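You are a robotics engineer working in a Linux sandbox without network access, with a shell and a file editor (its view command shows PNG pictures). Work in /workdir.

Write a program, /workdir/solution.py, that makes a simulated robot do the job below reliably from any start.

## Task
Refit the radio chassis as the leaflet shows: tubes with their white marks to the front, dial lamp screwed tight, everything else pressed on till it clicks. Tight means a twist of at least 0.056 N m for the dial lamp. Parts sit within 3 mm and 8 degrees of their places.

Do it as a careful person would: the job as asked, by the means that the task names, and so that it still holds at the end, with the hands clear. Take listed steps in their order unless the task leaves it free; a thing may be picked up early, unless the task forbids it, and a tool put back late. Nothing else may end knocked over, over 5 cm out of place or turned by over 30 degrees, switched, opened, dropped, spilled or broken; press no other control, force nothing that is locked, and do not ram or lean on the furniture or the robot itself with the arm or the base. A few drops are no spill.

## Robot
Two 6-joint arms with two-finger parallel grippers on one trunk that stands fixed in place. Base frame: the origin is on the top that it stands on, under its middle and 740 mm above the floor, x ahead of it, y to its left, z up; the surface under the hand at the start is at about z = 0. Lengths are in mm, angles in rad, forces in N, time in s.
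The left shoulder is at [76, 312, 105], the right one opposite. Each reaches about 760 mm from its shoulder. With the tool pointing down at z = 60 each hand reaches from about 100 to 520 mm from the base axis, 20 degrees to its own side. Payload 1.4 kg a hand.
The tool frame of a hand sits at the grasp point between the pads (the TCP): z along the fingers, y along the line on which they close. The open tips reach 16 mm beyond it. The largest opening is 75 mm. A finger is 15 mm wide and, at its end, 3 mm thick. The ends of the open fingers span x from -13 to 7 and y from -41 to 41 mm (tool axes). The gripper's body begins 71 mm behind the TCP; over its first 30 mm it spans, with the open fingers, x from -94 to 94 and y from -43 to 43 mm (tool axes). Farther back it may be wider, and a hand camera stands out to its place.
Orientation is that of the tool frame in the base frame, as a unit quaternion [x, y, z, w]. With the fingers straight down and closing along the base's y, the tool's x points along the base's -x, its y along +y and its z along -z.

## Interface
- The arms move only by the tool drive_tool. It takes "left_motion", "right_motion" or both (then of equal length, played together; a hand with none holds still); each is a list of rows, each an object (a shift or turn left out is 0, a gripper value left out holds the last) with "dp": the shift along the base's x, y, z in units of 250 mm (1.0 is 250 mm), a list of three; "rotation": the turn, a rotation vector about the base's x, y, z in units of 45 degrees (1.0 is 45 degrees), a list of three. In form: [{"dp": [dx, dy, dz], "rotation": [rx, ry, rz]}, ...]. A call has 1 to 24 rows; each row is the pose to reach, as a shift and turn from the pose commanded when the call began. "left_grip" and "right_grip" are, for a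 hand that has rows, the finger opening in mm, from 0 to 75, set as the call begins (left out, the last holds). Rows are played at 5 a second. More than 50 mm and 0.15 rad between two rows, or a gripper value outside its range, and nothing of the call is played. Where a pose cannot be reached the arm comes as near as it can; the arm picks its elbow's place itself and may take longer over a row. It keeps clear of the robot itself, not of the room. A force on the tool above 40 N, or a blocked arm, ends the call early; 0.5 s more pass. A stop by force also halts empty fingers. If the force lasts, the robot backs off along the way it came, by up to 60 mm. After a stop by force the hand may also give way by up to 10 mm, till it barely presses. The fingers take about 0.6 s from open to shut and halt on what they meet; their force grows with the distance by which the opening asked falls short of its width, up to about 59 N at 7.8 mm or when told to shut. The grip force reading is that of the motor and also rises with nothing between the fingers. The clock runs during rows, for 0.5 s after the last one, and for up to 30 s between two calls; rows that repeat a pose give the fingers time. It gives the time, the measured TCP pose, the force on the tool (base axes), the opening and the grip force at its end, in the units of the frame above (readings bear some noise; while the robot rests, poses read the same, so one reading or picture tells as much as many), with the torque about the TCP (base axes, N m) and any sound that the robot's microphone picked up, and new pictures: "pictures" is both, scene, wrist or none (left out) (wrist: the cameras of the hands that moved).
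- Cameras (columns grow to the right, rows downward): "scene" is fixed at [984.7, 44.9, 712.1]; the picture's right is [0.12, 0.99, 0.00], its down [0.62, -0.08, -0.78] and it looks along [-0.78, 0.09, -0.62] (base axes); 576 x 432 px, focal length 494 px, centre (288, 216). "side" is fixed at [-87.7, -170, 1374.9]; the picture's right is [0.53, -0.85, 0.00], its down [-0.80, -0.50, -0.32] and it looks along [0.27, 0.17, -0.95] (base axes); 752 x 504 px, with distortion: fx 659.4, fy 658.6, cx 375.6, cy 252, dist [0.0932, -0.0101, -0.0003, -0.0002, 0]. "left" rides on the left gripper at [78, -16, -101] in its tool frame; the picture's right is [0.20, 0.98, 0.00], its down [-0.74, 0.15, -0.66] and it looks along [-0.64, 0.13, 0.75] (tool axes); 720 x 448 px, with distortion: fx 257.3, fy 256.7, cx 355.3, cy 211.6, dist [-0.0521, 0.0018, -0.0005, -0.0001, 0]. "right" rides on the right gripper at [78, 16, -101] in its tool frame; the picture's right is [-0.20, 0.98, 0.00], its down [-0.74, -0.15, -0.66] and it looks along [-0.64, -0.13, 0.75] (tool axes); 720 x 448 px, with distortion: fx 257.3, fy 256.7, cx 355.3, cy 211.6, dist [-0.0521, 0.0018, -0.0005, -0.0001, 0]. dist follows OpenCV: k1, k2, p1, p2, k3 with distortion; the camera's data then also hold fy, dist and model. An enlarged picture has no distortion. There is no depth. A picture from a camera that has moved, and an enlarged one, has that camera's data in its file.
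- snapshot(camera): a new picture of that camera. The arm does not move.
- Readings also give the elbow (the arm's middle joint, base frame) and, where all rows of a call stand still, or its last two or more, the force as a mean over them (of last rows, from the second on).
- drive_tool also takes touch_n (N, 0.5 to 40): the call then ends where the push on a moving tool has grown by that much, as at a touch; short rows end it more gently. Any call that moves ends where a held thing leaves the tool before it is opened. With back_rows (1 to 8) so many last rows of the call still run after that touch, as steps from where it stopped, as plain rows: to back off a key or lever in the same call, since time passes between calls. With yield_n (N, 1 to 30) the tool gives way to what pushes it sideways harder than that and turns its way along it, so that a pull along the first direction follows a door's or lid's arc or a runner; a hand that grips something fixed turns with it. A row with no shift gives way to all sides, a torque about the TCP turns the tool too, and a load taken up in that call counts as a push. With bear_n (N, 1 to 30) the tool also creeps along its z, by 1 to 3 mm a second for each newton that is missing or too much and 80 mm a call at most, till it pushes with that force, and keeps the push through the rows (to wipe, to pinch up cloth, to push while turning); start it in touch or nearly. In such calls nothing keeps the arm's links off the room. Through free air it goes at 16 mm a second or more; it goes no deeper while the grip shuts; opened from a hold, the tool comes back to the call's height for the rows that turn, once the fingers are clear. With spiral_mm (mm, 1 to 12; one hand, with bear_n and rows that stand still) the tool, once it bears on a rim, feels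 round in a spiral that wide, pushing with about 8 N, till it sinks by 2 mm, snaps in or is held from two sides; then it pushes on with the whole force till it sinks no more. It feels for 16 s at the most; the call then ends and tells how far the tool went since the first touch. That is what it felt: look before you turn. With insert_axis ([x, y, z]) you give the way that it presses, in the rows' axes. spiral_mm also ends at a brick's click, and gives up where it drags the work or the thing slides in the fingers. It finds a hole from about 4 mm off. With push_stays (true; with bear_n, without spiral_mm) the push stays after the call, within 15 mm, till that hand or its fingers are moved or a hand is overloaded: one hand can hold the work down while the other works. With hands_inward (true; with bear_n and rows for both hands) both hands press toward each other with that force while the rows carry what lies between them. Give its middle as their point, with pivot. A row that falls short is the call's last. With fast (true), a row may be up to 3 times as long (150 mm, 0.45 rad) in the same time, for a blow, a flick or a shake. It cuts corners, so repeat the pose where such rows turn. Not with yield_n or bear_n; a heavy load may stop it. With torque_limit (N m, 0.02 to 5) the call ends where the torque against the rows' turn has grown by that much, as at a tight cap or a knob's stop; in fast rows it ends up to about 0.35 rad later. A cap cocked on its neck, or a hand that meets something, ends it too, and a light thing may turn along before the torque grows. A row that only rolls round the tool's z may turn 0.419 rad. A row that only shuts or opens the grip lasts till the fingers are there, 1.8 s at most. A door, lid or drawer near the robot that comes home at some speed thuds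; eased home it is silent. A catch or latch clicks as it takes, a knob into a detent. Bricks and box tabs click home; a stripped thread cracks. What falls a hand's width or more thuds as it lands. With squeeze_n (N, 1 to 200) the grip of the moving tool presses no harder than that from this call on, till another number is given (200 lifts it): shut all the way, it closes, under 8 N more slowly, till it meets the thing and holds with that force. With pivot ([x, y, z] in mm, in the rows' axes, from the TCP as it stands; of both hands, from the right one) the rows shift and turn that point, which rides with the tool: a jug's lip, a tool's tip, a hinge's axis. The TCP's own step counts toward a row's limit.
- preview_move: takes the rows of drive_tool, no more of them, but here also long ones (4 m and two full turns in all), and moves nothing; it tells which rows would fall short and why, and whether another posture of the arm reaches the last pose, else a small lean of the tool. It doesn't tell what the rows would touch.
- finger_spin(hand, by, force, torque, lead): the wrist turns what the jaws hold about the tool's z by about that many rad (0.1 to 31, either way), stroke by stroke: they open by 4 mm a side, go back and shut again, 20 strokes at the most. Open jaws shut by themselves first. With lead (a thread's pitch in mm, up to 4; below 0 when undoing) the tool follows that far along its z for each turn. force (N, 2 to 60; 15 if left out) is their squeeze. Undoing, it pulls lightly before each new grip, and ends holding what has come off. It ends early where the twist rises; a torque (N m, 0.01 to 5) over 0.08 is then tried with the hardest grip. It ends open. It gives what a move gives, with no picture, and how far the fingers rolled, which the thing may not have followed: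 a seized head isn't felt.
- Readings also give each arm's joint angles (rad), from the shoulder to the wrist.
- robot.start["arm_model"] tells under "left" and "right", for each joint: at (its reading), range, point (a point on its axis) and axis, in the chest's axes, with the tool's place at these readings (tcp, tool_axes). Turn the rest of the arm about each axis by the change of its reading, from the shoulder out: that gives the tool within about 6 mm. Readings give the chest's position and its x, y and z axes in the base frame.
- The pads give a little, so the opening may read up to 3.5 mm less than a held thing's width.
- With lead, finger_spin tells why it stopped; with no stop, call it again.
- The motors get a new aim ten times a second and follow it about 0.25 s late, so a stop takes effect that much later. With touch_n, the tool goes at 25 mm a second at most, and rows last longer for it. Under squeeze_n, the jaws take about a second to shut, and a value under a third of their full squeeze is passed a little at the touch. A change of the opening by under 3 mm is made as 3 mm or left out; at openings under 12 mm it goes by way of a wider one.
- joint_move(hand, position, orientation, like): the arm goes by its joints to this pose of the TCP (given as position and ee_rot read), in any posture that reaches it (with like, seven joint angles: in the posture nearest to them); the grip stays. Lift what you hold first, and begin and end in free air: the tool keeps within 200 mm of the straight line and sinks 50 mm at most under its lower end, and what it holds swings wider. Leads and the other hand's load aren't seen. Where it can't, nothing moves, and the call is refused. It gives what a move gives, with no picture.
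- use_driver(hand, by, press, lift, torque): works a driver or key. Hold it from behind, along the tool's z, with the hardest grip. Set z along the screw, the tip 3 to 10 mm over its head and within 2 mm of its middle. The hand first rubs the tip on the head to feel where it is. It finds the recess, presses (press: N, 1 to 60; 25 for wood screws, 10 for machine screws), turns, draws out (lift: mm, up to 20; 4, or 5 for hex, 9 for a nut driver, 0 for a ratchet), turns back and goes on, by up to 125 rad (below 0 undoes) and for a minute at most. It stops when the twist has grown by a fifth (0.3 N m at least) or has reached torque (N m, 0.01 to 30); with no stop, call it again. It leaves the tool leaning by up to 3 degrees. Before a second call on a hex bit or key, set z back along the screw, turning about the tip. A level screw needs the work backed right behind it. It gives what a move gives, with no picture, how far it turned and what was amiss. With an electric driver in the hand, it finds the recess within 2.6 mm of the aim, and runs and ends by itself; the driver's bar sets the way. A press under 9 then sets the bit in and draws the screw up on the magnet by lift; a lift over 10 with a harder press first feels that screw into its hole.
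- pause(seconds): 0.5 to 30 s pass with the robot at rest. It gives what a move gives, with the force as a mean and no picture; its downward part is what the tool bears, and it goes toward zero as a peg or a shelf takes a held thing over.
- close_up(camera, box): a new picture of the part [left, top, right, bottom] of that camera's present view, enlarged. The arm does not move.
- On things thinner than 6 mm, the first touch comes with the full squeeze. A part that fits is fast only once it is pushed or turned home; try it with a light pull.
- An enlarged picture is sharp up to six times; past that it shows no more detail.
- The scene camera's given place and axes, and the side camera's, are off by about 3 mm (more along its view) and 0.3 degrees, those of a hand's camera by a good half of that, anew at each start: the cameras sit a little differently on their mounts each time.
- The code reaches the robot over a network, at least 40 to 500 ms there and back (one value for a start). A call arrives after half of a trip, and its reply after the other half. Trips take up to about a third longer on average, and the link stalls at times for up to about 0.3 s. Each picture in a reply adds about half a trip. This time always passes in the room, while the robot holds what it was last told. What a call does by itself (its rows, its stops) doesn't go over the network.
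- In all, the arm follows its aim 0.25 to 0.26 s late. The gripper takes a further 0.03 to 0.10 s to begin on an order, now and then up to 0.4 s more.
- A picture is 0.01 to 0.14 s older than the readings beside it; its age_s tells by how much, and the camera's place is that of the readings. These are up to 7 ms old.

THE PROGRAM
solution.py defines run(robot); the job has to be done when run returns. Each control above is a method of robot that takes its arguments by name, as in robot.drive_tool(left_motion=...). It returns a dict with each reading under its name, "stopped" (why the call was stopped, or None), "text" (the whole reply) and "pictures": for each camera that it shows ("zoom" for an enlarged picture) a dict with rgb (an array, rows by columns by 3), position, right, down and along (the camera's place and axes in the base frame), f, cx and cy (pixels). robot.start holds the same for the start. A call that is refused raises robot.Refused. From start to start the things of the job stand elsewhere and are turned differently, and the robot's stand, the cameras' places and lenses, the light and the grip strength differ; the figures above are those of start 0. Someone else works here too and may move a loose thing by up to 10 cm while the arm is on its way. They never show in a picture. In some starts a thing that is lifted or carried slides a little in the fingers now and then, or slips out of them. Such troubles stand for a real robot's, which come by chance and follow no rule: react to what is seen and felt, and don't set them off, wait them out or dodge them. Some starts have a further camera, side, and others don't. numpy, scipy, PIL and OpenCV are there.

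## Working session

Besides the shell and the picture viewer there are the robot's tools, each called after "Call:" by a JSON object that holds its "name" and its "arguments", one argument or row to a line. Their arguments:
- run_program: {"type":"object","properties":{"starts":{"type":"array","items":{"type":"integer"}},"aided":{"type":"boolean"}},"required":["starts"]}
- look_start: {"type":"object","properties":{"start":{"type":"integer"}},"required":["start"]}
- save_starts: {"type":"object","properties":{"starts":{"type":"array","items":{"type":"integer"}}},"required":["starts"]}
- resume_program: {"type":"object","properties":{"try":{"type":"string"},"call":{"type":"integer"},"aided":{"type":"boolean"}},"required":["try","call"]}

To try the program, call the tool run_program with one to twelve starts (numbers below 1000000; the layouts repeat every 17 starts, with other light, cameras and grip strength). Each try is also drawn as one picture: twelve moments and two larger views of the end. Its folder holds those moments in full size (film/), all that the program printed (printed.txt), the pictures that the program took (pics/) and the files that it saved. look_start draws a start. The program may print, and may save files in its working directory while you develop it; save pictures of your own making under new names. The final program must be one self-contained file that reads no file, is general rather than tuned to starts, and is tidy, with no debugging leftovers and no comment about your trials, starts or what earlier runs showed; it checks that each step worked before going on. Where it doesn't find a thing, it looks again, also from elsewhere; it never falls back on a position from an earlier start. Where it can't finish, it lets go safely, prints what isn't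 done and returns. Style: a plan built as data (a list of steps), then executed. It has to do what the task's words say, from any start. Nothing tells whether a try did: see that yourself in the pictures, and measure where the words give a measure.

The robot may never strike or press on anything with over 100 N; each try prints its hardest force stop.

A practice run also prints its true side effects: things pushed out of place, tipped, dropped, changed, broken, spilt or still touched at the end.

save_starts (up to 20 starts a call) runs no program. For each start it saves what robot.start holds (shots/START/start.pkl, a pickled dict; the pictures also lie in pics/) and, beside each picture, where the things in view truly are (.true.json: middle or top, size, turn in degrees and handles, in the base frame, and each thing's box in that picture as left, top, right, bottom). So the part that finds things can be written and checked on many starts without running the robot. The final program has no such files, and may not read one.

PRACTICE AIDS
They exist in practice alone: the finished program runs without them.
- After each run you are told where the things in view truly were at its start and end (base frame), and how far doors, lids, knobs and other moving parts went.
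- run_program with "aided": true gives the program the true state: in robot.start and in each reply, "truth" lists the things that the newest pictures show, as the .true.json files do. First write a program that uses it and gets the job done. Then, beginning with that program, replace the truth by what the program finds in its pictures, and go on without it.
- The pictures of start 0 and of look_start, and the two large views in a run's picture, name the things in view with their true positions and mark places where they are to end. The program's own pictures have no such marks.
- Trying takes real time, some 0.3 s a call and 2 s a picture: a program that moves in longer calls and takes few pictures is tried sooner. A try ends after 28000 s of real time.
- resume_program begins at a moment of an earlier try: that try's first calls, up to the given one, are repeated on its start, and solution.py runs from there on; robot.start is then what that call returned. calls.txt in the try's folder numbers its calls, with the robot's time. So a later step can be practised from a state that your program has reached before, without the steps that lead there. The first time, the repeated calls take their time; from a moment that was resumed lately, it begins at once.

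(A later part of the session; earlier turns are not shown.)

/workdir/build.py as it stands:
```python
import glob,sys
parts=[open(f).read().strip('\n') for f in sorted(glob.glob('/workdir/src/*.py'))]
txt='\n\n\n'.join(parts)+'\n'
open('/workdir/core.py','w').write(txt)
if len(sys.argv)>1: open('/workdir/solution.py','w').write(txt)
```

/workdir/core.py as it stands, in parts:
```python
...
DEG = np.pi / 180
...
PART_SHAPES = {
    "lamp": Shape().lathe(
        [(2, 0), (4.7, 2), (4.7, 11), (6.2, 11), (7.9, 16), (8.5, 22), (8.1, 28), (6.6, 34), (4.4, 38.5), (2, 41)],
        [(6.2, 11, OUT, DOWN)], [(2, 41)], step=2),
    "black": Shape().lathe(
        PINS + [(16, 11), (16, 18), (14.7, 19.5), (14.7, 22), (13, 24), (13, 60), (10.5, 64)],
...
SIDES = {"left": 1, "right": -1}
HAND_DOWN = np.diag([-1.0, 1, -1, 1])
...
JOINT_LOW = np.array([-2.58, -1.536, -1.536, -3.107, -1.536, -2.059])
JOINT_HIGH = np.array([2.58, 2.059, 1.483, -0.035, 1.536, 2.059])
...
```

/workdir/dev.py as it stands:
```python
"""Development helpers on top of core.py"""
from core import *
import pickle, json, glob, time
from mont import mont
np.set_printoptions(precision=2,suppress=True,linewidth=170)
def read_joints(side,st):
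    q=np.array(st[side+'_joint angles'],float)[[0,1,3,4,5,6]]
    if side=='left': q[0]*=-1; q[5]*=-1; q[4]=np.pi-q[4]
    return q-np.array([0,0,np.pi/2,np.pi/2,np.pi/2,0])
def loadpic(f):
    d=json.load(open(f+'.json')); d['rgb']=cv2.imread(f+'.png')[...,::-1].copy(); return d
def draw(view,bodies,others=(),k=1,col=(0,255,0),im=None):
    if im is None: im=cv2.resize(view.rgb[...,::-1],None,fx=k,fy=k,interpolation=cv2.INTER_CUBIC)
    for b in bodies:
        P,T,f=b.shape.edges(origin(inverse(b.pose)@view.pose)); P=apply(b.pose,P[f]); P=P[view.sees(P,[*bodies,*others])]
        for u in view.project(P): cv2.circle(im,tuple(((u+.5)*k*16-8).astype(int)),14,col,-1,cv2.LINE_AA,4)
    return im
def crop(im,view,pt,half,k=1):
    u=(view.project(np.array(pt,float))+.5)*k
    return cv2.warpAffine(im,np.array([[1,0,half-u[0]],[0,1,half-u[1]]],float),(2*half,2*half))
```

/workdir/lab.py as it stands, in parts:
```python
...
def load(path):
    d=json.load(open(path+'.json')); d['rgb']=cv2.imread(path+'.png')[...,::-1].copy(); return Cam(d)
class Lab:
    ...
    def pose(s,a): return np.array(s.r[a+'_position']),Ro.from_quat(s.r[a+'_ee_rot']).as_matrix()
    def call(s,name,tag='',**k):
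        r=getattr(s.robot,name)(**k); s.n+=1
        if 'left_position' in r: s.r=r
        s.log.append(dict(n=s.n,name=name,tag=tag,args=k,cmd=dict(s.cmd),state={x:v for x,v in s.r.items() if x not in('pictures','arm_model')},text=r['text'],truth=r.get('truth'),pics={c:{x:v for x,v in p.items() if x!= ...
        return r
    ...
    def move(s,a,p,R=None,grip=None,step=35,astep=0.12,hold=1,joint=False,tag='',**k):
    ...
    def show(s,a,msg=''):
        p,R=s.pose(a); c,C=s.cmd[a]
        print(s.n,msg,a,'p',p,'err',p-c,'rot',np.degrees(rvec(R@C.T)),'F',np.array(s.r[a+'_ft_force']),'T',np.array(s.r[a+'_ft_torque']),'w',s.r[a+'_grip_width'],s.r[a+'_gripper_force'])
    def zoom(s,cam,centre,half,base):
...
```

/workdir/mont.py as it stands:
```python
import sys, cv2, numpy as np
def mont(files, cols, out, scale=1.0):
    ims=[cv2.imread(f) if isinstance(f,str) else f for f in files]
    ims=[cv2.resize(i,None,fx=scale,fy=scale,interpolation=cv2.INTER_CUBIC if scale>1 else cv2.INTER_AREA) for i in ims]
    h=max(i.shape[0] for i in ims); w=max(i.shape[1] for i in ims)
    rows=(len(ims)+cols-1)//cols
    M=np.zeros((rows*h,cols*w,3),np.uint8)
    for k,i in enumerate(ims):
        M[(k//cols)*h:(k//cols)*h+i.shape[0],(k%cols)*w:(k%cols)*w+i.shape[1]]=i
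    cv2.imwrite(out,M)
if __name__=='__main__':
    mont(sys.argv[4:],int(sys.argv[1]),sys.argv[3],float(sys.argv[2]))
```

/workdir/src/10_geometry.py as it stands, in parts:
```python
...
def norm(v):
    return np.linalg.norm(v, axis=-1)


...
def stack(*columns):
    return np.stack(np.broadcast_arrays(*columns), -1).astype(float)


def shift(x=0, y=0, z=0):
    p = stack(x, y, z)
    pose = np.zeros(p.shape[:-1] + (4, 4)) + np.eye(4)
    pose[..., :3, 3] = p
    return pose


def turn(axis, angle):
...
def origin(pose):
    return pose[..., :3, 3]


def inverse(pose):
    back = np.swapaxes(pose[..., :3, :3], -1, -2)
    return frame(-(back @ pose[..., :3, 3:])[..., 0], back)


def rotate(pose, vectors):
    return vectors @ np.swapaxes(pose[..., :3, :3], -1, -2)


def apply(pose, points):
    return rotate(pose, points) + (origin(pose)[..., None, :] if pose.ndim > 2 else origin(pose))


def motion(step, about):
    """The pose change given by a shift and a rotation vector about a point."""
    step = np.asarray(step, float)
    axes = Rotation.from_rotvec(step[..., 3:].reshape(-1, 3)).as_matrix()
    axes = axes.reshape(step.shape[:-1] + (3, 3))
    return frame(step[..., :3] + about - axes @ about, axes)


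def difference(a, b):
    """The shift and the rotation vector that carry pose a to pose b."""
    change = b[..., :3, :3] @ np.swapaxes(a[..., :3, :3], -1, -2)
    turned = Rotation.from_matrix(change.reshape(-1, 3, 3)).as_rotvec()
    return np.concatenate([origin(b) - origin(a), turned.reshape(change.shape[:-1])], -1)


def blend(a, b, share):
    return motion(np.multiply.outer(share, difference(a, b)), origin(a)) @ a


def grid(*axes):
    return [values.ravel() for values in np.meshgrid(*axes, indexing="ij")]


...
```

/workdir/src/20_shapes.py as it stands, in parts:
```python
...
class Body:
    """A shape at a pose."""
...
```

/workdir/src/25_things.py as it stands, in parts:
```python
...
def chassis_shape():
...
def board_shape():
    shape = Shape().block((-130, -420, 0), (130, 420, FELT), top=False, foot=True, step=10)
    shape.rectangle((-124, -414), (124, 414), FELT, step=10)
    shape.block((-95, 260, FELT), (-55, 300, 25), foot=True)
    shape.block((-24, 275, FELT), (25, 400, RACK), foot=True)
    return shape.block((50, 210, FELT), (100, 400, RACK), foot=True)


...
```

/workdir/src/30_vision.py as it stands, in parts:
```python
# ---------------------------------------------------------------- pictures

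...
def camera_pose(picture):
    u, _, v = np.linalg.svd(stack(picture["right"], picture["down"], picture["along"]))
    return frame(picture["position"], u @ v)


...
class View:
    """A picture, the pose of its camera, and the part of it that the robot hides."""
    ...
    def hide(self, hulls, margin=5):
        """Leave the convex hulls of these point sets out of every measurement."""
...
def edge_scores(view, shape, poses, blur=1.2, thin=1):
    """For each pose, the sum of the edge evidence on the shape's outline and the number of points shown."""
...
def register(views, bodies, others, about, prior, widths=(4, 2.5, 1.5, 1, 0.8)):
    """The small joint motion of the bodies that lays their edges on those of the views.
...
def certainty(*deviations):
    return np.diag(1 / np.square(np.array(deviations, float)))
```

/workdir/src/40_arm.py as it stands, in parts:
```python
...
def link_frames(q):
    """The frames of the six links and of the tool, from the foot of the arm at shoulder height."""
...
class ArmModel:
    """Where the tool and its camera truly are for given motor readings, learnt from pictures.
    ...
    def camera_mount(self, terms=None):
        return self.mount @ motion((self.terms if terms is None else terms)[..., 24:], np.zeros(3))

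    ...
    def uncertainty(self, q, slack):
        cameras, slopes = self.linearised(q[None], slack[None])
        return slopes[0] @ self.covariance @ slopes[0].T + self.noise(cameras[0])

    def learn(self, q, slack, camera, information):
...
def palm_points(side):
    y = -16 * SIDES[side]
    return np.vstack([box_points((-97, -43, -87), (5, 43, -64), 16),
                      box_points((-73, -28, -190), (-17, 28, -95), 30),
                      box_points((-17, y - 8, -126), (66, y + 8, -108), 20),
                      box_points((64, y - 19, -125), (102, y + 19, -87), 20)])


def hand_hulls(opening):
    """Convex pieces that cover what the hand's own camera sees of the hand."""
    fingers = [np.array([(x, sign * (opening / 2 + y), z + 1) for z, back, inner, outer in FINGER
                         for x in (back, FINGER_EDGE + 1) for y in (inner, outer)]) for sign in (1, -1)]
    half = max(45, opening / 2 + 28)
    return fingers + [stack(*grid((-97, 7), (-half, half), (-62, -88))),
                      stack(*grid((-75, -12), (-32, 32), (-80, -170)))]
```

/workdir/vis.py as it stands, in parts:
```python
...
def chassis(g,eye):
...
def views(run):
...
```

```bash
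cd /workdir; cat > src/50_motion.py <<'E'
# ---------------------------------------------------------------- moving an arm

FAST, BRISK, SLOW = 1.0, 0.4, 0.12  # shares of the longest row
ROW_SHIFT, ROW_TURN = 40.0, 0.115
LAG = np.array([0.45, 1.1, 0.78, 0.82, 0.62, 0.48]) * DEG  # by which friction holds each joint back


class Link:
    """The robot and its latest readings."""

    def __init__(self, robot):
        self.robot, self.reply = robot, robot.start

    def call(self, control, **arguments):
        reply = getattr(self.robot, control)(**arguments)
        self.reply = {**self.reply, **reply}
        return reply


class Arm:
    def __init__(self, link, side):
        self.link, self.side = link, side
        self.aim = self.q
        foot = shift(60, 300 * SIDES[side], 105)
        camera = camera_pose(link.reply["pictures"][side])
        self.model = ArmModel(side, inverse(foot @ link_frames(self.q)[6]) @ camera)
        self.lead = np.array([-LAG, LAG])
        self.trim = np.eye(4)
        self.palm = palm_points(side)

    def read(self, name):
        return np.array(self.link.reply[f"{self.side}_{name}"], float)

    @property
    def q(self):
        q = self.read("joint angles")[[0, 1, 3, 4, 5, 6]] - np.array([0, 0, 1, 1, 1, 0]) * np.pi / 2
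        return q * (-1, 1, 1, 1, -1, -1) if self.side == "left" else q

    @property
    def opening(self):
        return float(self.read("grip_width"))

    @property
    def slack(self):
        return np.tanh((self.q - self.aim) / (0.3 * LAG))

    @property
    def tool(self):
        return self.trim @ self.model.tool(self.q, self.slack)

    def joints(self, tool):
        return self.model.joints(inverse(self.trim) @ tool, self.slack)[0]

    def commanded(self, q):
        return self.model.foot @ link_frames(q)[6]

    def play(self, aims, grip=None, **options):
        """Send joint aims as rows of the tool's pose."""
        for first in range(0, len(aims), 24):
            batch = aims[first:first + 24]
            steps = difference(self.commanded(self.aim), self.commanded(batch))
            arguments = {f"{self.side}_motion": [
                {"dp": (step[:3] / 250).tolist(), "rotation": (step[3:] / (45 * DEG)).tolist()} for step in steps]}
            if grip is not None:
                arguments[f"{self.side}_grip"] = float(grip)
            reply = self.link.call("drive_tool", **arguments, **options)
            self.aim = batch[-1]
            if reply["stopped"]:
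                self.aim = self.q
                break
        return reply

    def paced(self, path, pace):
        """Points of a dense joint path, one for each row, starting and ending gently."""
        tools = self.commanded(path)
        steps = difference(tools[:-1], tools[1:])
        cost = np.maximum(norm(steps[:, :3]) / ROW_SHIFT, norm(steps[:, 3:]) / ROW_TURN) / pace
        done = np.r_[0, np.cumsum(cost + 1e-9)]
        ramp = np.ones(int(np.ceil(done[-1] + (1 if pace > BRISK else 0))))
        ramp[[0, -1]] = 0.5 if pace > BRISK else 1
        marks = np.cumsum(ramp) / ramp.sum() * done[-1]
        return stack(*[np.interp(marks, done, column) for column in path.T])

    def follow(self, path, pace, hold=1, **options):
        """Move along a dense joint path, aiming ahead of it by what friction takes."""
        rows = self.paced(path, pace)
        speed = np.diff(np.vstack([path[:1], rows]), axis=0)
        way = np.clip(speed / (0.03 * DEG), -1, 1)
        aims = rows + self.lead.mean(0) + way * (self.lead[1] - self.lead[0]) / 2
        aims = np.vstack([self.aim, aims.clip(JOINT_LOW + 0.005, JOINT_HIGH - 0.005)])
        reply = self.play(np.vstack([self.split(aims)] + [aims[-1]] * hold), **options)
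        return reply

    def split(self, aims):
        """The aims after the first, with more put in wherever a row would be too long."""
        tools = self.commanded(aims)
        steps = difference(tools[:-1], tools[1:])
        counts = np.ceil(np.maximum(norm(steps[:, :3]) / 48, norm(steps[:, 3:]) / 0.145) + 1e-6).astype(int)
        return np.vstack([np.linspace(a, b, n + 1)[1:] for a, b, n in zip(aims, aims[1:], counts)])

    def line(self, tool, pace=BRISK, **options):
        return self.follow(self.joints(blend(self.tool, tool, np.linspace(0, 1, 20))), pace, **options)

    def swing(self, q, **options):
        return self.follow(np.linspace(self.q, q, 60), FAST, **options)

    def grip(self, opening, rows=1, **options):
        return self.play(np.array([self.aim] * rows), grip=opening, **options)
E
python3 build.py
cat >> dev.py <<'E'
def hand(x,y,z,yaw=0,pitch=0,roll=0): return shift(x,y,z)@turn('z',yaw*DEG)@turn('y',-pitch*DEG)@turn('x',roll*DEG)@HAND_DOWN
def grasp(h,pitch=0,spin=0,dx=0): return shift(z=h)@turn('z',spin*DEG)@turn('y',-pitch*DEG)@HAND_DOWN@shift(x=dx)
class DevLink(Link):
    def __init__(s,robot): super().__init__(robot); s.n=0; s.log=[]; s.arms={}
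    def call(s,control,**k):
        r=super().call(control,**k); s.n+=1
        s.log.append(dict(n=s.n,control=control,args=k,text=r['text'],state={x:v for x,v in s.reply.items() if x not in('pictures','arm_model','text')}))
        return r
class X:
    "aided experiments"
    def __init__(s,robot,board,chassis=None):
        s.link=DevLink(robot); s.arms={a:Arm(s.link,a) for a in SIDES}; s.views=[]; s.moves=[]
        s.board=Body(board_shape(),board); s.chassis=Body(chassis_shape(),board@shift(12) if chassis is None else chassis); s.fixed=[s.board,s.chassis]; s.parts=[]
    def save(s): pickle.dump(dict(log=s.link.log,views=s.views,moves=s.moves),open('log.pkl','wb'))
    def look(s,arm,held=None,tag=''):
        pic=s.link.call('snapshot',camera=arm.side)['pictures'][arm.side]; M=arm.model; q,sl=arm.q,arm.slack; before=arm.tool
        tool=M.tool(q,sl); v=View(pic,tool@M.camera_mount()); v.hide([apply(tool,h) for h in hand_hulls(arm.opening)])
        others=[p for p in s.parts]
        if held: held[0].pose=tool@inverse(held[1])
        C=M.uncertainty(q,sl); sd=np.sqrt(np.diag(C)); eye=origin(v.pose)
        if sd[3:].max()>.012:
            a,b,r=grid(np.linspace(-.12,.12,25),np.linspace(-.12,.12,25),np.linspace(-.06,.06,5))
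            mv=motion(np.c_[0*a,0*a,0*a,rotate(v.pose,stack(a,b,r))],eye)
            sc=sum(edge_scores(v,B.shape,mv@B.pose,1.5,3)[0] for B in s.fixed); v.pose=inverse(mv[sc.argmax()])@v.pose
            f=register([v],s.fixed,others,eye,certainty(10,10,10,.06,.06,.06),(6,4,2.5,1.5,1,.8))
        else: f=register([v],s.fixed,others,eye,np.linalg.inv(C*9),(6,4,2.5,1.5,1,.8))
        v.pose=inverse(f.move)@v.pose; M.learn(q,sl,v.pose,f.information)
        arm.trim=v.pose@inverse(M.tool(q,sl)@M.camera_mount()); d=difference(before,arm.tool)
        print(s.link.n,'look',tag,'q%.2f n%d'%(f.quality,f.count),d[:3],d[3:]/DEG)
        s.views.append(dict(n=s.link.n,side=arm.side,pic=pic,pose=v.pose,tool=arm.tool,opening=arm.opening,tag=tag,parts=[(p.kind,p.pose.copy()) for p in s.parts],q=q,aim=arm.aim,chassis=s.chassis.pose,board=s.board.pose,truth=s.link.reply.get('truth')))
        return v
    def part(s,kind,pose):
        b=Body(PART_SHAPES[kind],pose); b.kind=kind; s.parts.append(b); return b
    def fit(s,v,p,sd=(2,2,2,.04,.04,.001),tag=''):
        c=apply(p.pose,np.array([0,0,p.shape.high[2]/2])); f=register([v],[p],s.fixed+[o for o in s.parts if o is not p],c,certainty(*sd),(3,2,1.5,1,.8))
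        d=difference(p.pose,f.move@p.pose); p.pose=f.move@p.pose; print('   fit',tag,p.kind,'q%.2f n%d'%(f.quality,f.count),d[:3],d[3:]/DEG); return f
    def goto(s,arm,T,tries=3,tol=1.2,pace=BRISK,tip=(0,0,0)):
        for i in range(tries):
            q0=arm.q; arm.line(T,pace if i==0 else SLOW); s.moves.append((arm.side,q0,arm.joints(T),arm.aim,arm.q))
            d=difference(T@shift(*tip),arm.tool@shift(*tip))
            print(s.link.n,'  goto',d[:3],d[3:]/DEG,'lag',(arm.aim-arm.q)/DEG)
            if norm(d[:2])<tol: break
    def say(s,r,tag=''):
        keep=[l for l in r['text'].split('\n') if l.strip() and not any(l.startswith(k) for k in('left_','right_','chest','clock'))]
        print(s.link.n,tag,'t%.1f'%r['clock'],'|',' | '.join(keep)[:600])
    def state(s,arm,tag=''):
        print('   ',tag,'tcp',origin(arm.tool),'F',arm.read('ft_force'),'T',arm.read('ft_torque'),'w',arm.opening,arm.read('gripper_force'))
    def truth(s,name):
        print('    truth',[(t['centre'],t['yaw'],t['tilt'],t['foot_top_z']) for t in s.link.reply.get('truth',[]) if name in t['name']])
    def sync(s,arm,T):
        q=arm.joints(T); C=arm.commanded(q)
        r=s.link.call('joint_move',hand=arm.side,position=origin(C).tolist(),orientation=Rotation.from_matrix(C[:3,:3]).as_quat().tolist()); arm.aim=q
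        print(s.link.n,'  sync t%.1f'%r['clock'],'lag',(arm.aim-arm.q)/DEG)
    def calibrate(s,arm,poses):
        arm.line(shift(z=50)@arm.tool)
        for P in poses:
            q,room=arm.model.joints(P); assert room>0.02,(P,room)
            arm.swing(q,hold=2); s.look(arm)
LEFT13=[hand(380,250,200,-10,25),hand(380,100,200,-30,30),hand(330,130,190,-80,20,-10),hand(360,200,190,30,15,20),hand(400,330,200,0,30,-15),hand(300,200,150,-20,0)]
E
cat > solution.py <<'E'
import sys; sys.path.insert(0,'/workdir')
from dev import *
def run(robot):
    x=X(robot,shift(340,30))
    try: go(x)
    finally: x.save()
def go(x):
    a=x.arms['left']; B=x.board.pose; C=x.chassis.pose
    tubes=[x.part(k,B@shift(*at,12)@turn('z',yw*DEG)) for k,at,yw in (('black',(0,305),10),('black',(0,370),-25),('small',(75,240),-15),('small',(75,305),20),('large',(75,370),0))]
    x.calibrate(a,LEFT13)
    p=tubes[0]; G=grasp(52,0,-5); T=p.pose@G
    a.swing(a.joints(shift(z=75)@T)); x.goto(a,shift(z=45)@T,1); a.grip(45); v=x.look(a); x.fit(v,p); x.truth('black')
    p.pose=B@shift(0,305,12)@turn('z',10*DEG)
    x.goto(a,T); v=x.look(a); x.fit(v,p)
    x.say(a.grip(0,squeeze_n=25),'grip'); x.state(a); G=inverse(p.pose)@a.tool
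    x.goto(a,shift(z=75)@a.tool,1); v=x.look(a,(p,G)); p.pose=a.tool@inverse(G); x.fit(v,p); G=inverse(p.pose)@a.tool; print('G',G[:3]); x.truth('black')
    seat=C@shift(-24,140,49)
    a.line(shift(z=35)@seat@G)
    for dx,dy,yw,opts in ((0,0,0,dict(bear_n=20)),(2,0,0,dict(bear_n=20)),(0,3.5,0,dict(bear_n=20)),(0,3.5,0,dict(bear_n=20,spiral_mm=5)),(0,0,10,dict(bear_n=20)),(0,0,20,dict(bear_n=20,spiral_mm=5))):
        print('=====',dx,dy,yw,opts); S=seat@shift(dx,dy)@turn('z',yw*DEG)
        x.goto(a,shift(z=22)@S@G,1); v=x.look(a,(p,G)); p.pose=a.tool@inverse(G); x.fit(v,p); G=inverse(p.pose)@a.tool
        x.goto(a,shift(z=15)@S@G,3,pace=SLOW,tip=origin(inverse(G)))
        r=a.play(np.array([a.aim]*12),**opts); x.say(r,'push'); x.state(a); d=difference(seat,a.tool@inverse(G)); print('   part',d[:3],d[3:]/DEG,'lag',(a.aim-a.q)/DEG)
        a.aim=a.q; v=x.look(a,(p,G)); p.pose=a.tool@inverse(G); x.fit(v,p); d=difference(seat,p.pose); print('   seen',d[:3],d[3:]/DEG); x.truth('black')
        r=a.line(shift(z=35)@a.tool,SLOW); x.say(r,'pull'); x.state(a); print('   lag',(a.aim-a.q)/DEG)
        x.sync(a,shift(z=40)@seat@G)
E
python3 -c "
from dev import *
M=ArmModel('left',np.eye(4))
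print([round(float(M.joints(P)[1]),2) for P in LEFT13+[hand(340,335,139,5),hand(328,170,141,-5)]])"
```

```text
[0.37, 0.48, -0.01, -0.28, 0.42, 0.11, 0.14, 0.12]
```

```bash
cd /workdir; sed -i 's/^LEFT13=.*/LEFT13=[hand(380,250,200,-10,25),hand(380,100,200,-30,30),hand(330,130,170,-80,20,10),hand(360,200,180,30,15,-20),hand(400,330,200,0,30,-15),hand(300,200,150,-20,0)]/' dev.py; python3 -c "
from dev import *
M=ArmModel('left',np.eye(4))
print([round(float(M.joints(P)[1]),2) for P in LEFT13])"
```

```text
[0.37, 0.48, 0.42, 0.46, 0.42, 0.11]
```

Call:
{"name": "run_program", "arguments": {
  "starts": [13],
  "aided": true
}}

```text
start 13: the program ran to its end; ended at 128 s after 76 calls; force stops 0; side effects: rd metal1 is still touched; picture: runs/010_start13/film.png
truly, at the start (base frame, mm): radio chassis middle [352.0, 30.0, 57.0], turned -90.0 degrees; large glass tube middle [415.0, 400.0, 67.0], turned -90.0 degrees; small glass tube middle [415.0, 335.0, 53.0], turned -70.0 degrees; small glass tube middle [415.0, 270.0, 53.0], turned -105.0 degrees; black metal tube middle [340.0, 400.0, 44.0], turned -115.0 degrees; black metal tube middle [340.0, 335.0, 44.0], turned -80.0 degrees; silver tube shield middle [477.0, -192.0, 27.0], turned 52.0 degrees; silver tube shield middle [252.0, -400.0, 27.0], turned -139.0 degrees; copper coil cover middle [482.0, -262.0, 24.0], turned -28.0 degrees; copper coil cover middle [440.0, -367.0, 27.0], turned -2.0 degrees; cream knob middle [337.0, -213.0, 19.0], turned -174.0 degrees; cream knob middle [148.0, -248.0, 10.0], turned 149.0 degrees; cream knob middle [199.0, -336.0, 15.0], turned -128.0 degrees; dial lamp middle [265.0, 310.0, 33.0], turned -90.0 degrees; brown felt board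 middle [340.0, 30.0, 13.0], turned -90.0 degrees; radio leaflet middle [625.0, 20.0, 133.0], turned -89.0 degrees
truly, at the end (base frame, mm): radio chassis middle [352.0, 30.0, 57.0], turned -90.0 degrees; large glass tube middle [415.0, 400.0, 67.0], turned -90.0 degrees; small glass tube middle [415.0, 335.0, 53.0], turned -70.0 degrees; small glass tube middle [415.0, 270.0, 53.0], turned -105.0 degrees; black metal tube middle [340.0, 400.0, 44.0], turned -115.0 degrees; black metal tube middle [331.0, 166.0, 133.0], turned -82.0 degrees; silver tube shield middle [477.0, -192.0, 27.0], turned 52.0 degrees; silver tube shield middle [252.0, -400.0, 27.0], turned -139.0 degrees; copper coil cover middle [482.0, -261.0, 24.0], turned -21.0 degrees; copper coil cover middle [440.0, -367.0, 27.0], turned -2.0 degrees; cream knob middle [337.0, -213.0, 19.0], turned -174.0 degrees; cream knob middle [148.0, -248.0, 10.0], turned 149.0 degrees; cream knob middle [199.0, -336.0, 15.0], turned -128.0 degrees; dial lamp middle [265.0, 310.0, 33.0], turned -90.0 degrees; brown felt board middle [340.0, 30.0, 13.0], turned -90.0 degrees; radio leaflet middle [625.0, 20.0, 133.0], turned -89.0 degrees
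2.85 -0.01]
61   goto [-1.18  2.43 -1.36] [0.34 0.52 0.47] lag [0.17 0.83 0.04 0.47 0.75 0.47]
62   goto [ 1.16  0.58 -0.83] [-0.01 -0.04  0.13] lag [-0.34 -1.18 -0.75 -0.5   0.63  0.44]
63   goto [-1.49 -0.73 -0.44] [ 0.13  0.31 -0.25] lag [-0.22 -1.26  0.78  0.47  0.32 -0.29]
64 push t97.2 | left joints allow a turn about the tool's z of: [2.618, -1.571]
     tcp [313.24 169.89  98.41] F [ 3.   1.3 17.6] T [ 0.09 -0.11 -0.07] w 25.3 23.2
   part [-15.53  -1.68  -2.18] [-1.16 -0.68  9.89] lag [ 0.07  2.93 -8.45  6.89 -0.37  0.11]
65 look  q0.74 n678 [-0.25  1.24  1.55] [-0.01  0.07  0.2 ]
   fit  black q0.37 n43 [ 2.92 -0.96  0.47] [ 0.23 -1.37  0.01]
   seen [-13.09  -0.63  -0.31] [-0.94 -1.92 10.08]
    truth [([340.0, 400.0, 44.0], -115.0, 0, [12.0, 76.0]), ([312.0, 172.0, 93.0], -76.0, 7, [59.0, 128.0])]
66 pull t99.7 | left joints allow a turn about the tool's z of: [2.618, -1.571]
     tcp [312.44 168.83 106.87] F [-3.1  1.  -2.7] T [-0.04 -0.05 -0.02] w 25.1 22.5
   lag [ 0.61 -1.09 -5.04  5.21  0.1   0.16]
67   sync t100.6 lag [-0.19  1.42 -1.74  2.53 -0.68  2.16]
===== 0 0 20 {'bear_n': 20, 'spiral_mm': 5}
68   goto [ 0.78  1.03 -3.42] [ 0.11 -0.44 -0.65] lag [ 0.2  -0.89 -0.05  0.24  0.78 -0.89]
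69 look  q0.74 n678 [ 0.04 -1.19 -1.39] [ 0.02 -0.01 -0.22]
   fit  black q0.26 n45 [ 0.05 -0.24  0.71] [-0.69  0.32 -0.01]
70   goto [ 1.26  0.72 -3.18] [-0.15 -0.33 -0.05] lag [-0.35 -0.95 -0.06  0.23 -0.48 -0.73]
71   goto [-2.14 -0.49 -2.24] [ 0.09  0.22 -0.12] lag [-0.24  1.13 -1.51  1.18 -0.26 -0.38]
72   goto [-2.11 -0.49 -2.26] [ 0.13  0.21 -0.04] lag [ 0.38  1.22 -1.5   1.2  -0.09  0.46]
73 push t124.4 | left joints allow a turn about the tool's z of: [2.793, -1.396] | the left tool went since the first touch: [-5.5, -1.1, -3.7]
     tcp [322.02 167.4   93.89] F [-2.7  2.2  9.1] T [-0.03 -0.02 -0.01] w 25.1 22.7
   part [-9.   -4.29 -5.91] [-0.99  2.46 19.81] lag [ 0.15  0.41 -5.4   4.41 -2.1  -0.05]
74 look  q0.73 n554 [-0.51  0.64  1.35] [-0.37  0.15  0.25]
   fit  black q0.26 n45 [-1.71  0.51  0.84] [-0.06  1.75 -0.04]
   seen [-11.38  -2.54  -3.84] [-0.96  4.48 20.19]
    truth [([340.0, 400.0, 44.0], -115.0, 0, [12.0, 76.0]), ([321.0, 169.0, 90.0], -65.0, 16, [54.0, 126.0])]
75 pull t126.9 | left joints allow a turn about the tool's z of: [2.793, -1.396]
     tcp [332.84 168.36 111.58] F [-4.2  2.  -2.6] T [-0.06 -0.05 -0.04] w 25.1 22.6
   lag [ 0.33 -1.09 -2.55  5.27  2.01  0.27]
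76   sync t127.8 lag [-0.27  1.05 -1.34  2.06 -0.79  3.33]
```

```bash
cd /workdir; cut -c1-190 runs/010_start13/printed.txt | sed 's/left joints allow a turn about the tool.s z of//' | head -100; python3 - <<'E'
from dev import *
L=pickle.load(open('runs/010_start13/log.pkl','rb'))
for e in L['log']:
    if 'bear_n' in e['args']: print(e['text']); break
E
```

```text
3 look  q0.74 n517 [-0.51  1.55  5.68] [-0.37 -0.72  1.15]
5 look  q0.72 n546 [-1.16 -1.63 -1.09] [ 0.37 -0.07  0.2 ]
7 look  q0.69 n724 [ 1.76 -0.12 -0.47] [-0.13  0.23 -0.14]
9 look  q0.68 n442 [-0.37 -0.32  0.1 ] [ 0.05  0.09 -0.08]
11 look  q0.77 n104 [-0.02 -0.96 -0.27] [-0.1  -0.07 -0.03]
13 look  q0.70 n806 [ 1.54 -0.54 -1.21] [-0.06  0.14  0.02]
15   goto [-0.6   1.03  0.49] [ 0.12  0.23 -0.  ] lag [-0.47 -1.11  0.93 -1.12  0.59  0.36]
17 look  q0.73 n340 [ 0.26 -0.02 -0.04] [-0.14  0.04 -0.22]
   fit  black q0.59 n109 [0.92 0.3  0.51] [ 0.6  -0.47  0.  ]
    truth [([340.0, 400.0, 44.0], -115.0, 0, [12.0, 76.0]), ([340.0, 335.0, 44.0], -80.0, 0, [12.0, 76.0])]
18   goto [1.17 0.62 1.13] [ 0.02 -0.27 -0.07] lag [-0.13  1.06  1.04 -0.84  0.15 -0.43]
19   goto [ 0.86 -0.24 -0.85] [-0.04 -0.22 -0.2 ] lag [-0.36  1.08  0.64 -0.42 -0.15 -0.63]
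20 look  q0.75 n217 [ 0.07 -0.35 -0.09] [ 0.23 -0.02  0.09]
   fit  black q0.56 n104 [ 1.38  0.19 -0.52] [ 0.33 -0.66 -0.  ]
21 grip t27.0 | : [2.094, -2.094]
     tcp [340.76 333.57  61.22] F [0.5 0.3 2.2] T [-0.01  0.03  0.02] w 24.9 21.0
22   goto [-1.96  0.27 -3.49] [-0.02  0.69  0.18] lag [-0.12  0.92 -1.47  0.88  0.   -0.01]
23 look  q0.70 n408 [ 0.97  0.66 -0.58] [-0.1  -0.17 -0.12]
   fit  black q0.51 n46 [ 0.52 -1.81  0.47] [ 0.16 -0.07  0.  ]
G [[-1.    0.09 -0.02 -0.4 ]
 [ 0.09  1.   -0.    0.7 ]
 [ 0.02 -0.   -1.   49.28]]
    truth [([340.0, 400.0, 44.0], -115.0, 0, [12.0, 76.0]), ([338.0, 334.0, 115.0], -80.0, 1, [83.0, 148.0])]
===== 0 0 0 {'bear_n': 20}
25   goto [-0.07 -0.27 -1.26] [0.34 0.29 0.3 ] lag [ 0.49 -1.41  0.91 -0.78  0.81  0.67]
26 look  q0.74 n792 [-0.56  0.24  0.06] [0.02 0.2  0.1 ]
   fit  black q0.45 n45 [-0.85  0.15  0.3 ] [0.62 1.19 0.  ]
27   goto [ 2.63 -0.69 -2.15] [0.07 0.13 0.11] lag [ 0.38 -1.87  1.24 -0.65  0.64  0.53]
28   goto [ 1.15 -0.05 -0.85] [-0.   -0.04  0.12] lag [-0.23 -1.3   0.84  0.82  0.38  0.53]
29 push t38.4 | : [2.443, -1.745]
     tcp [323.48 172.26 105.92] F [ 1.2  0.5 17.7] T [ 0.1  -0.03  0.03] w 25.0 22.4
   part [-1.82  0.24  8.05] [-1.11 -2.52 -0.16] lag [-0.12  2.19 -4.6   5.4   0.33  0.41]
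30 look  q0.73 n787 [-0.24  1.44  1.03] [ 0.11 -0.04  0.38]
   fit  black q0.47 n45 [ 1.56 -0.83 -1.32] [-0.99 -3.59  0.02]
   seen [-1.29  0.49  7.62] [-2.   -5.99  0.01]
    truth [([340.0, 400.0, 44.0], -115.0, 0, [12.0, 76.0]), ([323.0, 173.0, 93.0], -88.0, 4, [60.0, 127.0])]
31 pull t40.9 | : [2.443, -1.745]
     tcp [320.11 174.8  109.08] F [-3.3  1.2 -3. ] T [ 0.03 -0.02 -0.01] w 24.9 21.4
   lag [ 0.01 -1.95 -5.07  3.98  0.01  0.13]
32   sync t41.7 lag [-0.15  0.38 -1.38  1.78  0.06  0.11]
===== 2 0 0 {'bear_n': 20}
33   goto [-0.61  0.82 -3.83] [ 0.3   0.5  -0.12] lag [-0.45  0.73  0.28 -0.36  0.65  0.29]
34 look  q0.73 n792 [-0.84 -1.1  -0.84] [-0.07  0.18 -0.29]
   fit  black q0.48 n45 [ 0.64  0.55 -1.95] [-0.25 -2.79  0.02]
35   goto [-3.13  1.32 -2.95] [ 0.32  0.63 -0.12] lag [ 0.22  1.03 -1.52  0.73  0.67  0.4 ]
36   goto [-3.03  2.11 -1.32] [ 0.25  0.65 -0.17] lag [ 0.33 -1.06 -1.22  0.57  0.62 -0.56]
37   goto [-1.61  0.45 -0.86] [ 0.1   0.3  -0.02] lag [-0.16 -0.19 -1.05 -0.67  0.01 -0.48]
38 push t49.2 | : [2.443, -1.745]
     tcp [335.3  166.67 103.98] F [ 3.4  0.2 18. ] T [ 0.1  -0.05 -0.07] w 25.0 22.5
   part [ 9.18 -4.97  4.11] [-1.49 -3.53 -0.23] lag [ 0.01  2.11 -5.64  5.57  0.01 -0.37]
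39 look  q0.74 n761 [0.45 1.19 0.99] [ 0.04 -0.12  0.15]
   fit  black q0.47 n48 [ 3.74  0.49 -1.42] [ 0.41 -5.06 -0.01]
   seen [12.99 -3.1   3.6 ] [-0.99 -8.59 -0.05]
    truth [([340.0, 400.0, 44.0], -115.0, 0, [12.0, 76.0]), ([336.0, 168.0, 93.0], -88.0, 3, [60.0, 127.0])]
40 pull t51.8 | : [2.443, -1.745]
     tcp [334.26 169.   106.46] F [-2.8  1.6 -1.6] T [-0.01 -0.05 -0.04] w 24.9 21.6
   lag [ 0.   -0.94 -6.14  5.48  0.    0.12]
41   sync t52.6 lag [-0.14  0.02 -1.22  2.12  0.06  0.05]
===== 0 3.5 0 {'bear_n': 20}
42   goto [-0.23 -1.31 -0.2 ] [ 0.23  0.21 -0.03] lag [ 0.49 -1.41  1.12 -0.92  0.69  0.67]
43 look  q0.73 n808 [-0.34 -1.47 -1.69] [-0.04  0.18 -0.29]
   fit  black q0.45 n47 [-0.89 -1.61 -1.32] [-0.9  -1.04  0.  ]
44   goto [-1.71  0.65 -2.06] [0.11 0.76 0.25] lag [ 0.31  0.59 -0.88  0.42 -0.64  0.57]
45   goto [ 1.11  0.47 -1.18] [0.05 0.02 0.24] lag [-0.31 -1.24 -0.76 -0.47 -0.58  0.57]
46   goto [ 0.14 -0.56 -0.73] [-0.04 -0.02 -0.1 ] lag [-0.37 -1.15  0.3   0.83  0.43  0.46]
47 push t60.0 | : [2.443, -1.745]
     tcp [322.5  176.51 100.83] F [ 2.5  0.5 18.9] T [0.09 0.   0.02] w 25.0 21.8
   part [-6.61  4.52 -0.43] [-0.97 -2.16 -0.3 ] lag [-0.2   2.75 -7.72  7.19  0.37  0.46]
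48 look  q0.74 n742 [0.86 0.88 2.18] [-0.02 -0.35  0.32]
   fit  black q0.40 n52 [ 0.17 -1.79  0.19] [-1.46  0.35  0.  ]
   seen [-6.14  2.97  1.85] [-2.47 -2.02 -0.17]
    truth [([340.0, 400.0, 44.0], -115.0, 0, [12.0, 76.0]), ([323.0, 177.0, 93.0], -87.0, 1, [61.0, 126.0])]
49 pull t62.7 | : [2.443, -1.745]
     tcp [322.99 176.38 107.06] F [-3.4  1.1 -1.5] T [0.02 0.01 0.02] w 24.9 22.0
   lag [ 0.12 -1.83 -4.65  4.47  0.05  0.01]
50   sync t63.6 lag [-0.3   1.08 -0.89  1.97  0.06 -0.58]
===== 0 3.5 0 {'bear_n': 20, 'spiral_mm': 5}
51   goto [ 0.08 -0.45 -2.17] [ 0.05  0.05 -0.04] lag [-0.22  0.99  0.44 -0.24  0.3  -0.43]
52 look  q0.73 n783 [-0.18 -1.33 -1.8 ] [-0.05  0.14 -0.22]
   fit  black q0.42 n48 [ 1.74 -0.63 -0.08] [-0.72 -0.98  0.  ]
53   goto [-1.78 -0.02 -1.65] [ 0.17  0.71 -0.13] lag [ 0.25  0.63  0.84  0.36 -0.57 -0.56]
54   goto [ 0.49  0.22 -1.27] [0.09 0.02 0.13] lag [ 0.4  -1.17  0.67 -0.45 -0.56 -0.38]
55 push t85.4 | : [2.443, -1.745] | the left tool went since the first touch: [1.0, -0.6, 0.0]
     tcp [330.31 172.32 101.28] F [-1.1  2.4 11.9] T [ 0.   -0.02 -0.06] w 24.9 22.1
   part [-0.05  1.53  0.01] [0.36 0.15 0.71] lag [ 0.8  -1.57 -1.96  2.19 -0.44  0.42]
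56 look  q0.74 n718 [-0.69  1.43  1.13] [-0.02  0.19  0.13]
   fit  black q0.50 n48 [3.12 0.3  0.44] [ 0.26 -2.67 -0.02]
   seen [2.22 4.42 1.82] [ 0.66 -2.3   0.88]
    truth [([340.0, 400.0, 44.0], -115.0, 0, [12.0, 76.0]), ([329.0, 175.0, 93.0], -86.0, 3, [60.0, 127.0])]
57 pull t88.0 | : [2.443, -1.745]
     tcp [341.61 167.99 115.43] F [-3.   1.9 -2.3] T [-0.01  0.    0.  ] w 24.9 22.1
   lag [ 0.3  -1.18 -2.45  5.47  0.16  0.59]
58   sync t88.8 lag [-0.15 -1.63 -1.33  1.59  0.29  0.65]
===== 0 0 10 {'bear_n': 20}
59   goto [ 2.09  0.18 -1.13] [ 0.22 -0.24 -0.62] lag [ 0.27 -1.46  1.07 -0.44  0.94 -0.81]
60 look  q0.73 n722 [ 0.43 -1.54 -1.49] [ 0.02 -0.23 -0.18]
   fit  black q0.46 n47 [3.1  2.28 0.7 ] [ 1.58 -2.85 -0.01]
61   goto [-1.18  2.43 -1.36] [0.34 0.52 0.47] lag [0.17 0.83 0.04 0.47 0.75 0.47]
62   goto [ 1.16  0.58 -0.83] [-0.01 -0.04  0.13] lag [-0.34 -1.18 -0.75 -0.5   0.63  0.44]
63   goto [-1.49 -0.73 -0.44] [ 0.13  0.31 -0.25] lag [-0.22 -1.26  0.78  0.47  0.32 -0.29]
clock: 38.4
left_position: [322.0, 171.5, 106.3]
left_ee_rot: [0.055, 0.998, -0.019, 0.025]
left_ft_force: [1.2, 0.5, 17.7]
left_mean force: [2.41, -0.16, 12.89]
left_ft_torque: [0.1, -0.03, 0.03]
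left_grip_width: 25.0
left_gripper_force: 22.4
left_joint angles: [0.403, 0.18, 0.0, 1.695, 1.206, 1.552, 0.291]
left_elbow: [122.1, 273.9, 365.3]
right_position: [397.5, -294.6, 125.3]
right_ee_rot: [0.002, 1.0, 0.004, -0.006]
right_ft_force: [0.0, -0.2, -0.3]
right_mean force: [0.04, -0.07, 0.04]
right_ft_torque: [-0.01, -0.03, -0.01]
right_grip_width: 75.0
right_gripper_force: 0.0
right_joint angles: [0.01, 0.442, 0.0, 1.285, 1.428, 1.562, 0.016]
right_elbow: [192.9, -299.0, 344.0]
left joints allow a turn about the tool's z of: [2.443, -1.745]
chest position: [-0.1, 0.0, 105.1]
chest axes: [[1.0, 0.0, 0.0002], [0.0, 1.0, 0.0001], [-0.0002, -0.0001, 1.0]]
```

```bash
cd /workdir; cat >> dev.py <<'E'
def review(e):
    v=View(e['pic'],e['pose']); v.hide([apply(e['tool'],h) for h in hand_hulls(e['opening'])])
    W=[Body(BOARD,e['board']),Body(CHASSIS,e['chassis'])]; P=[Body(PART_SHAPES[k],p) for k,p in e['parts']]
    for b,(k,p) in zip(P,e['parts']): b.kind=k
    return v,W,P
BOARD,CHASSIS=board_shape(),chassis_shape()
E
python3 - <<'E'
from dev import *
L=pickle.load(open('runs/010_start13/log.pkl','rb')); ims=[]
for e in L['views']:
    if e['n'] in (17,20,23,26,30,56):
        v,W,P=review(e); im=draw(v,P[:1],W+P[1:],k=3); im=draw(v,W,P,k=3,col=(255,0,0),im=im); ims.append(crop(im,v,apply(P[0].pose,np.array([0,0,25.])),290,3))
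mont(ims,3,'v/a.png')
E
```

```text
(no output)
```

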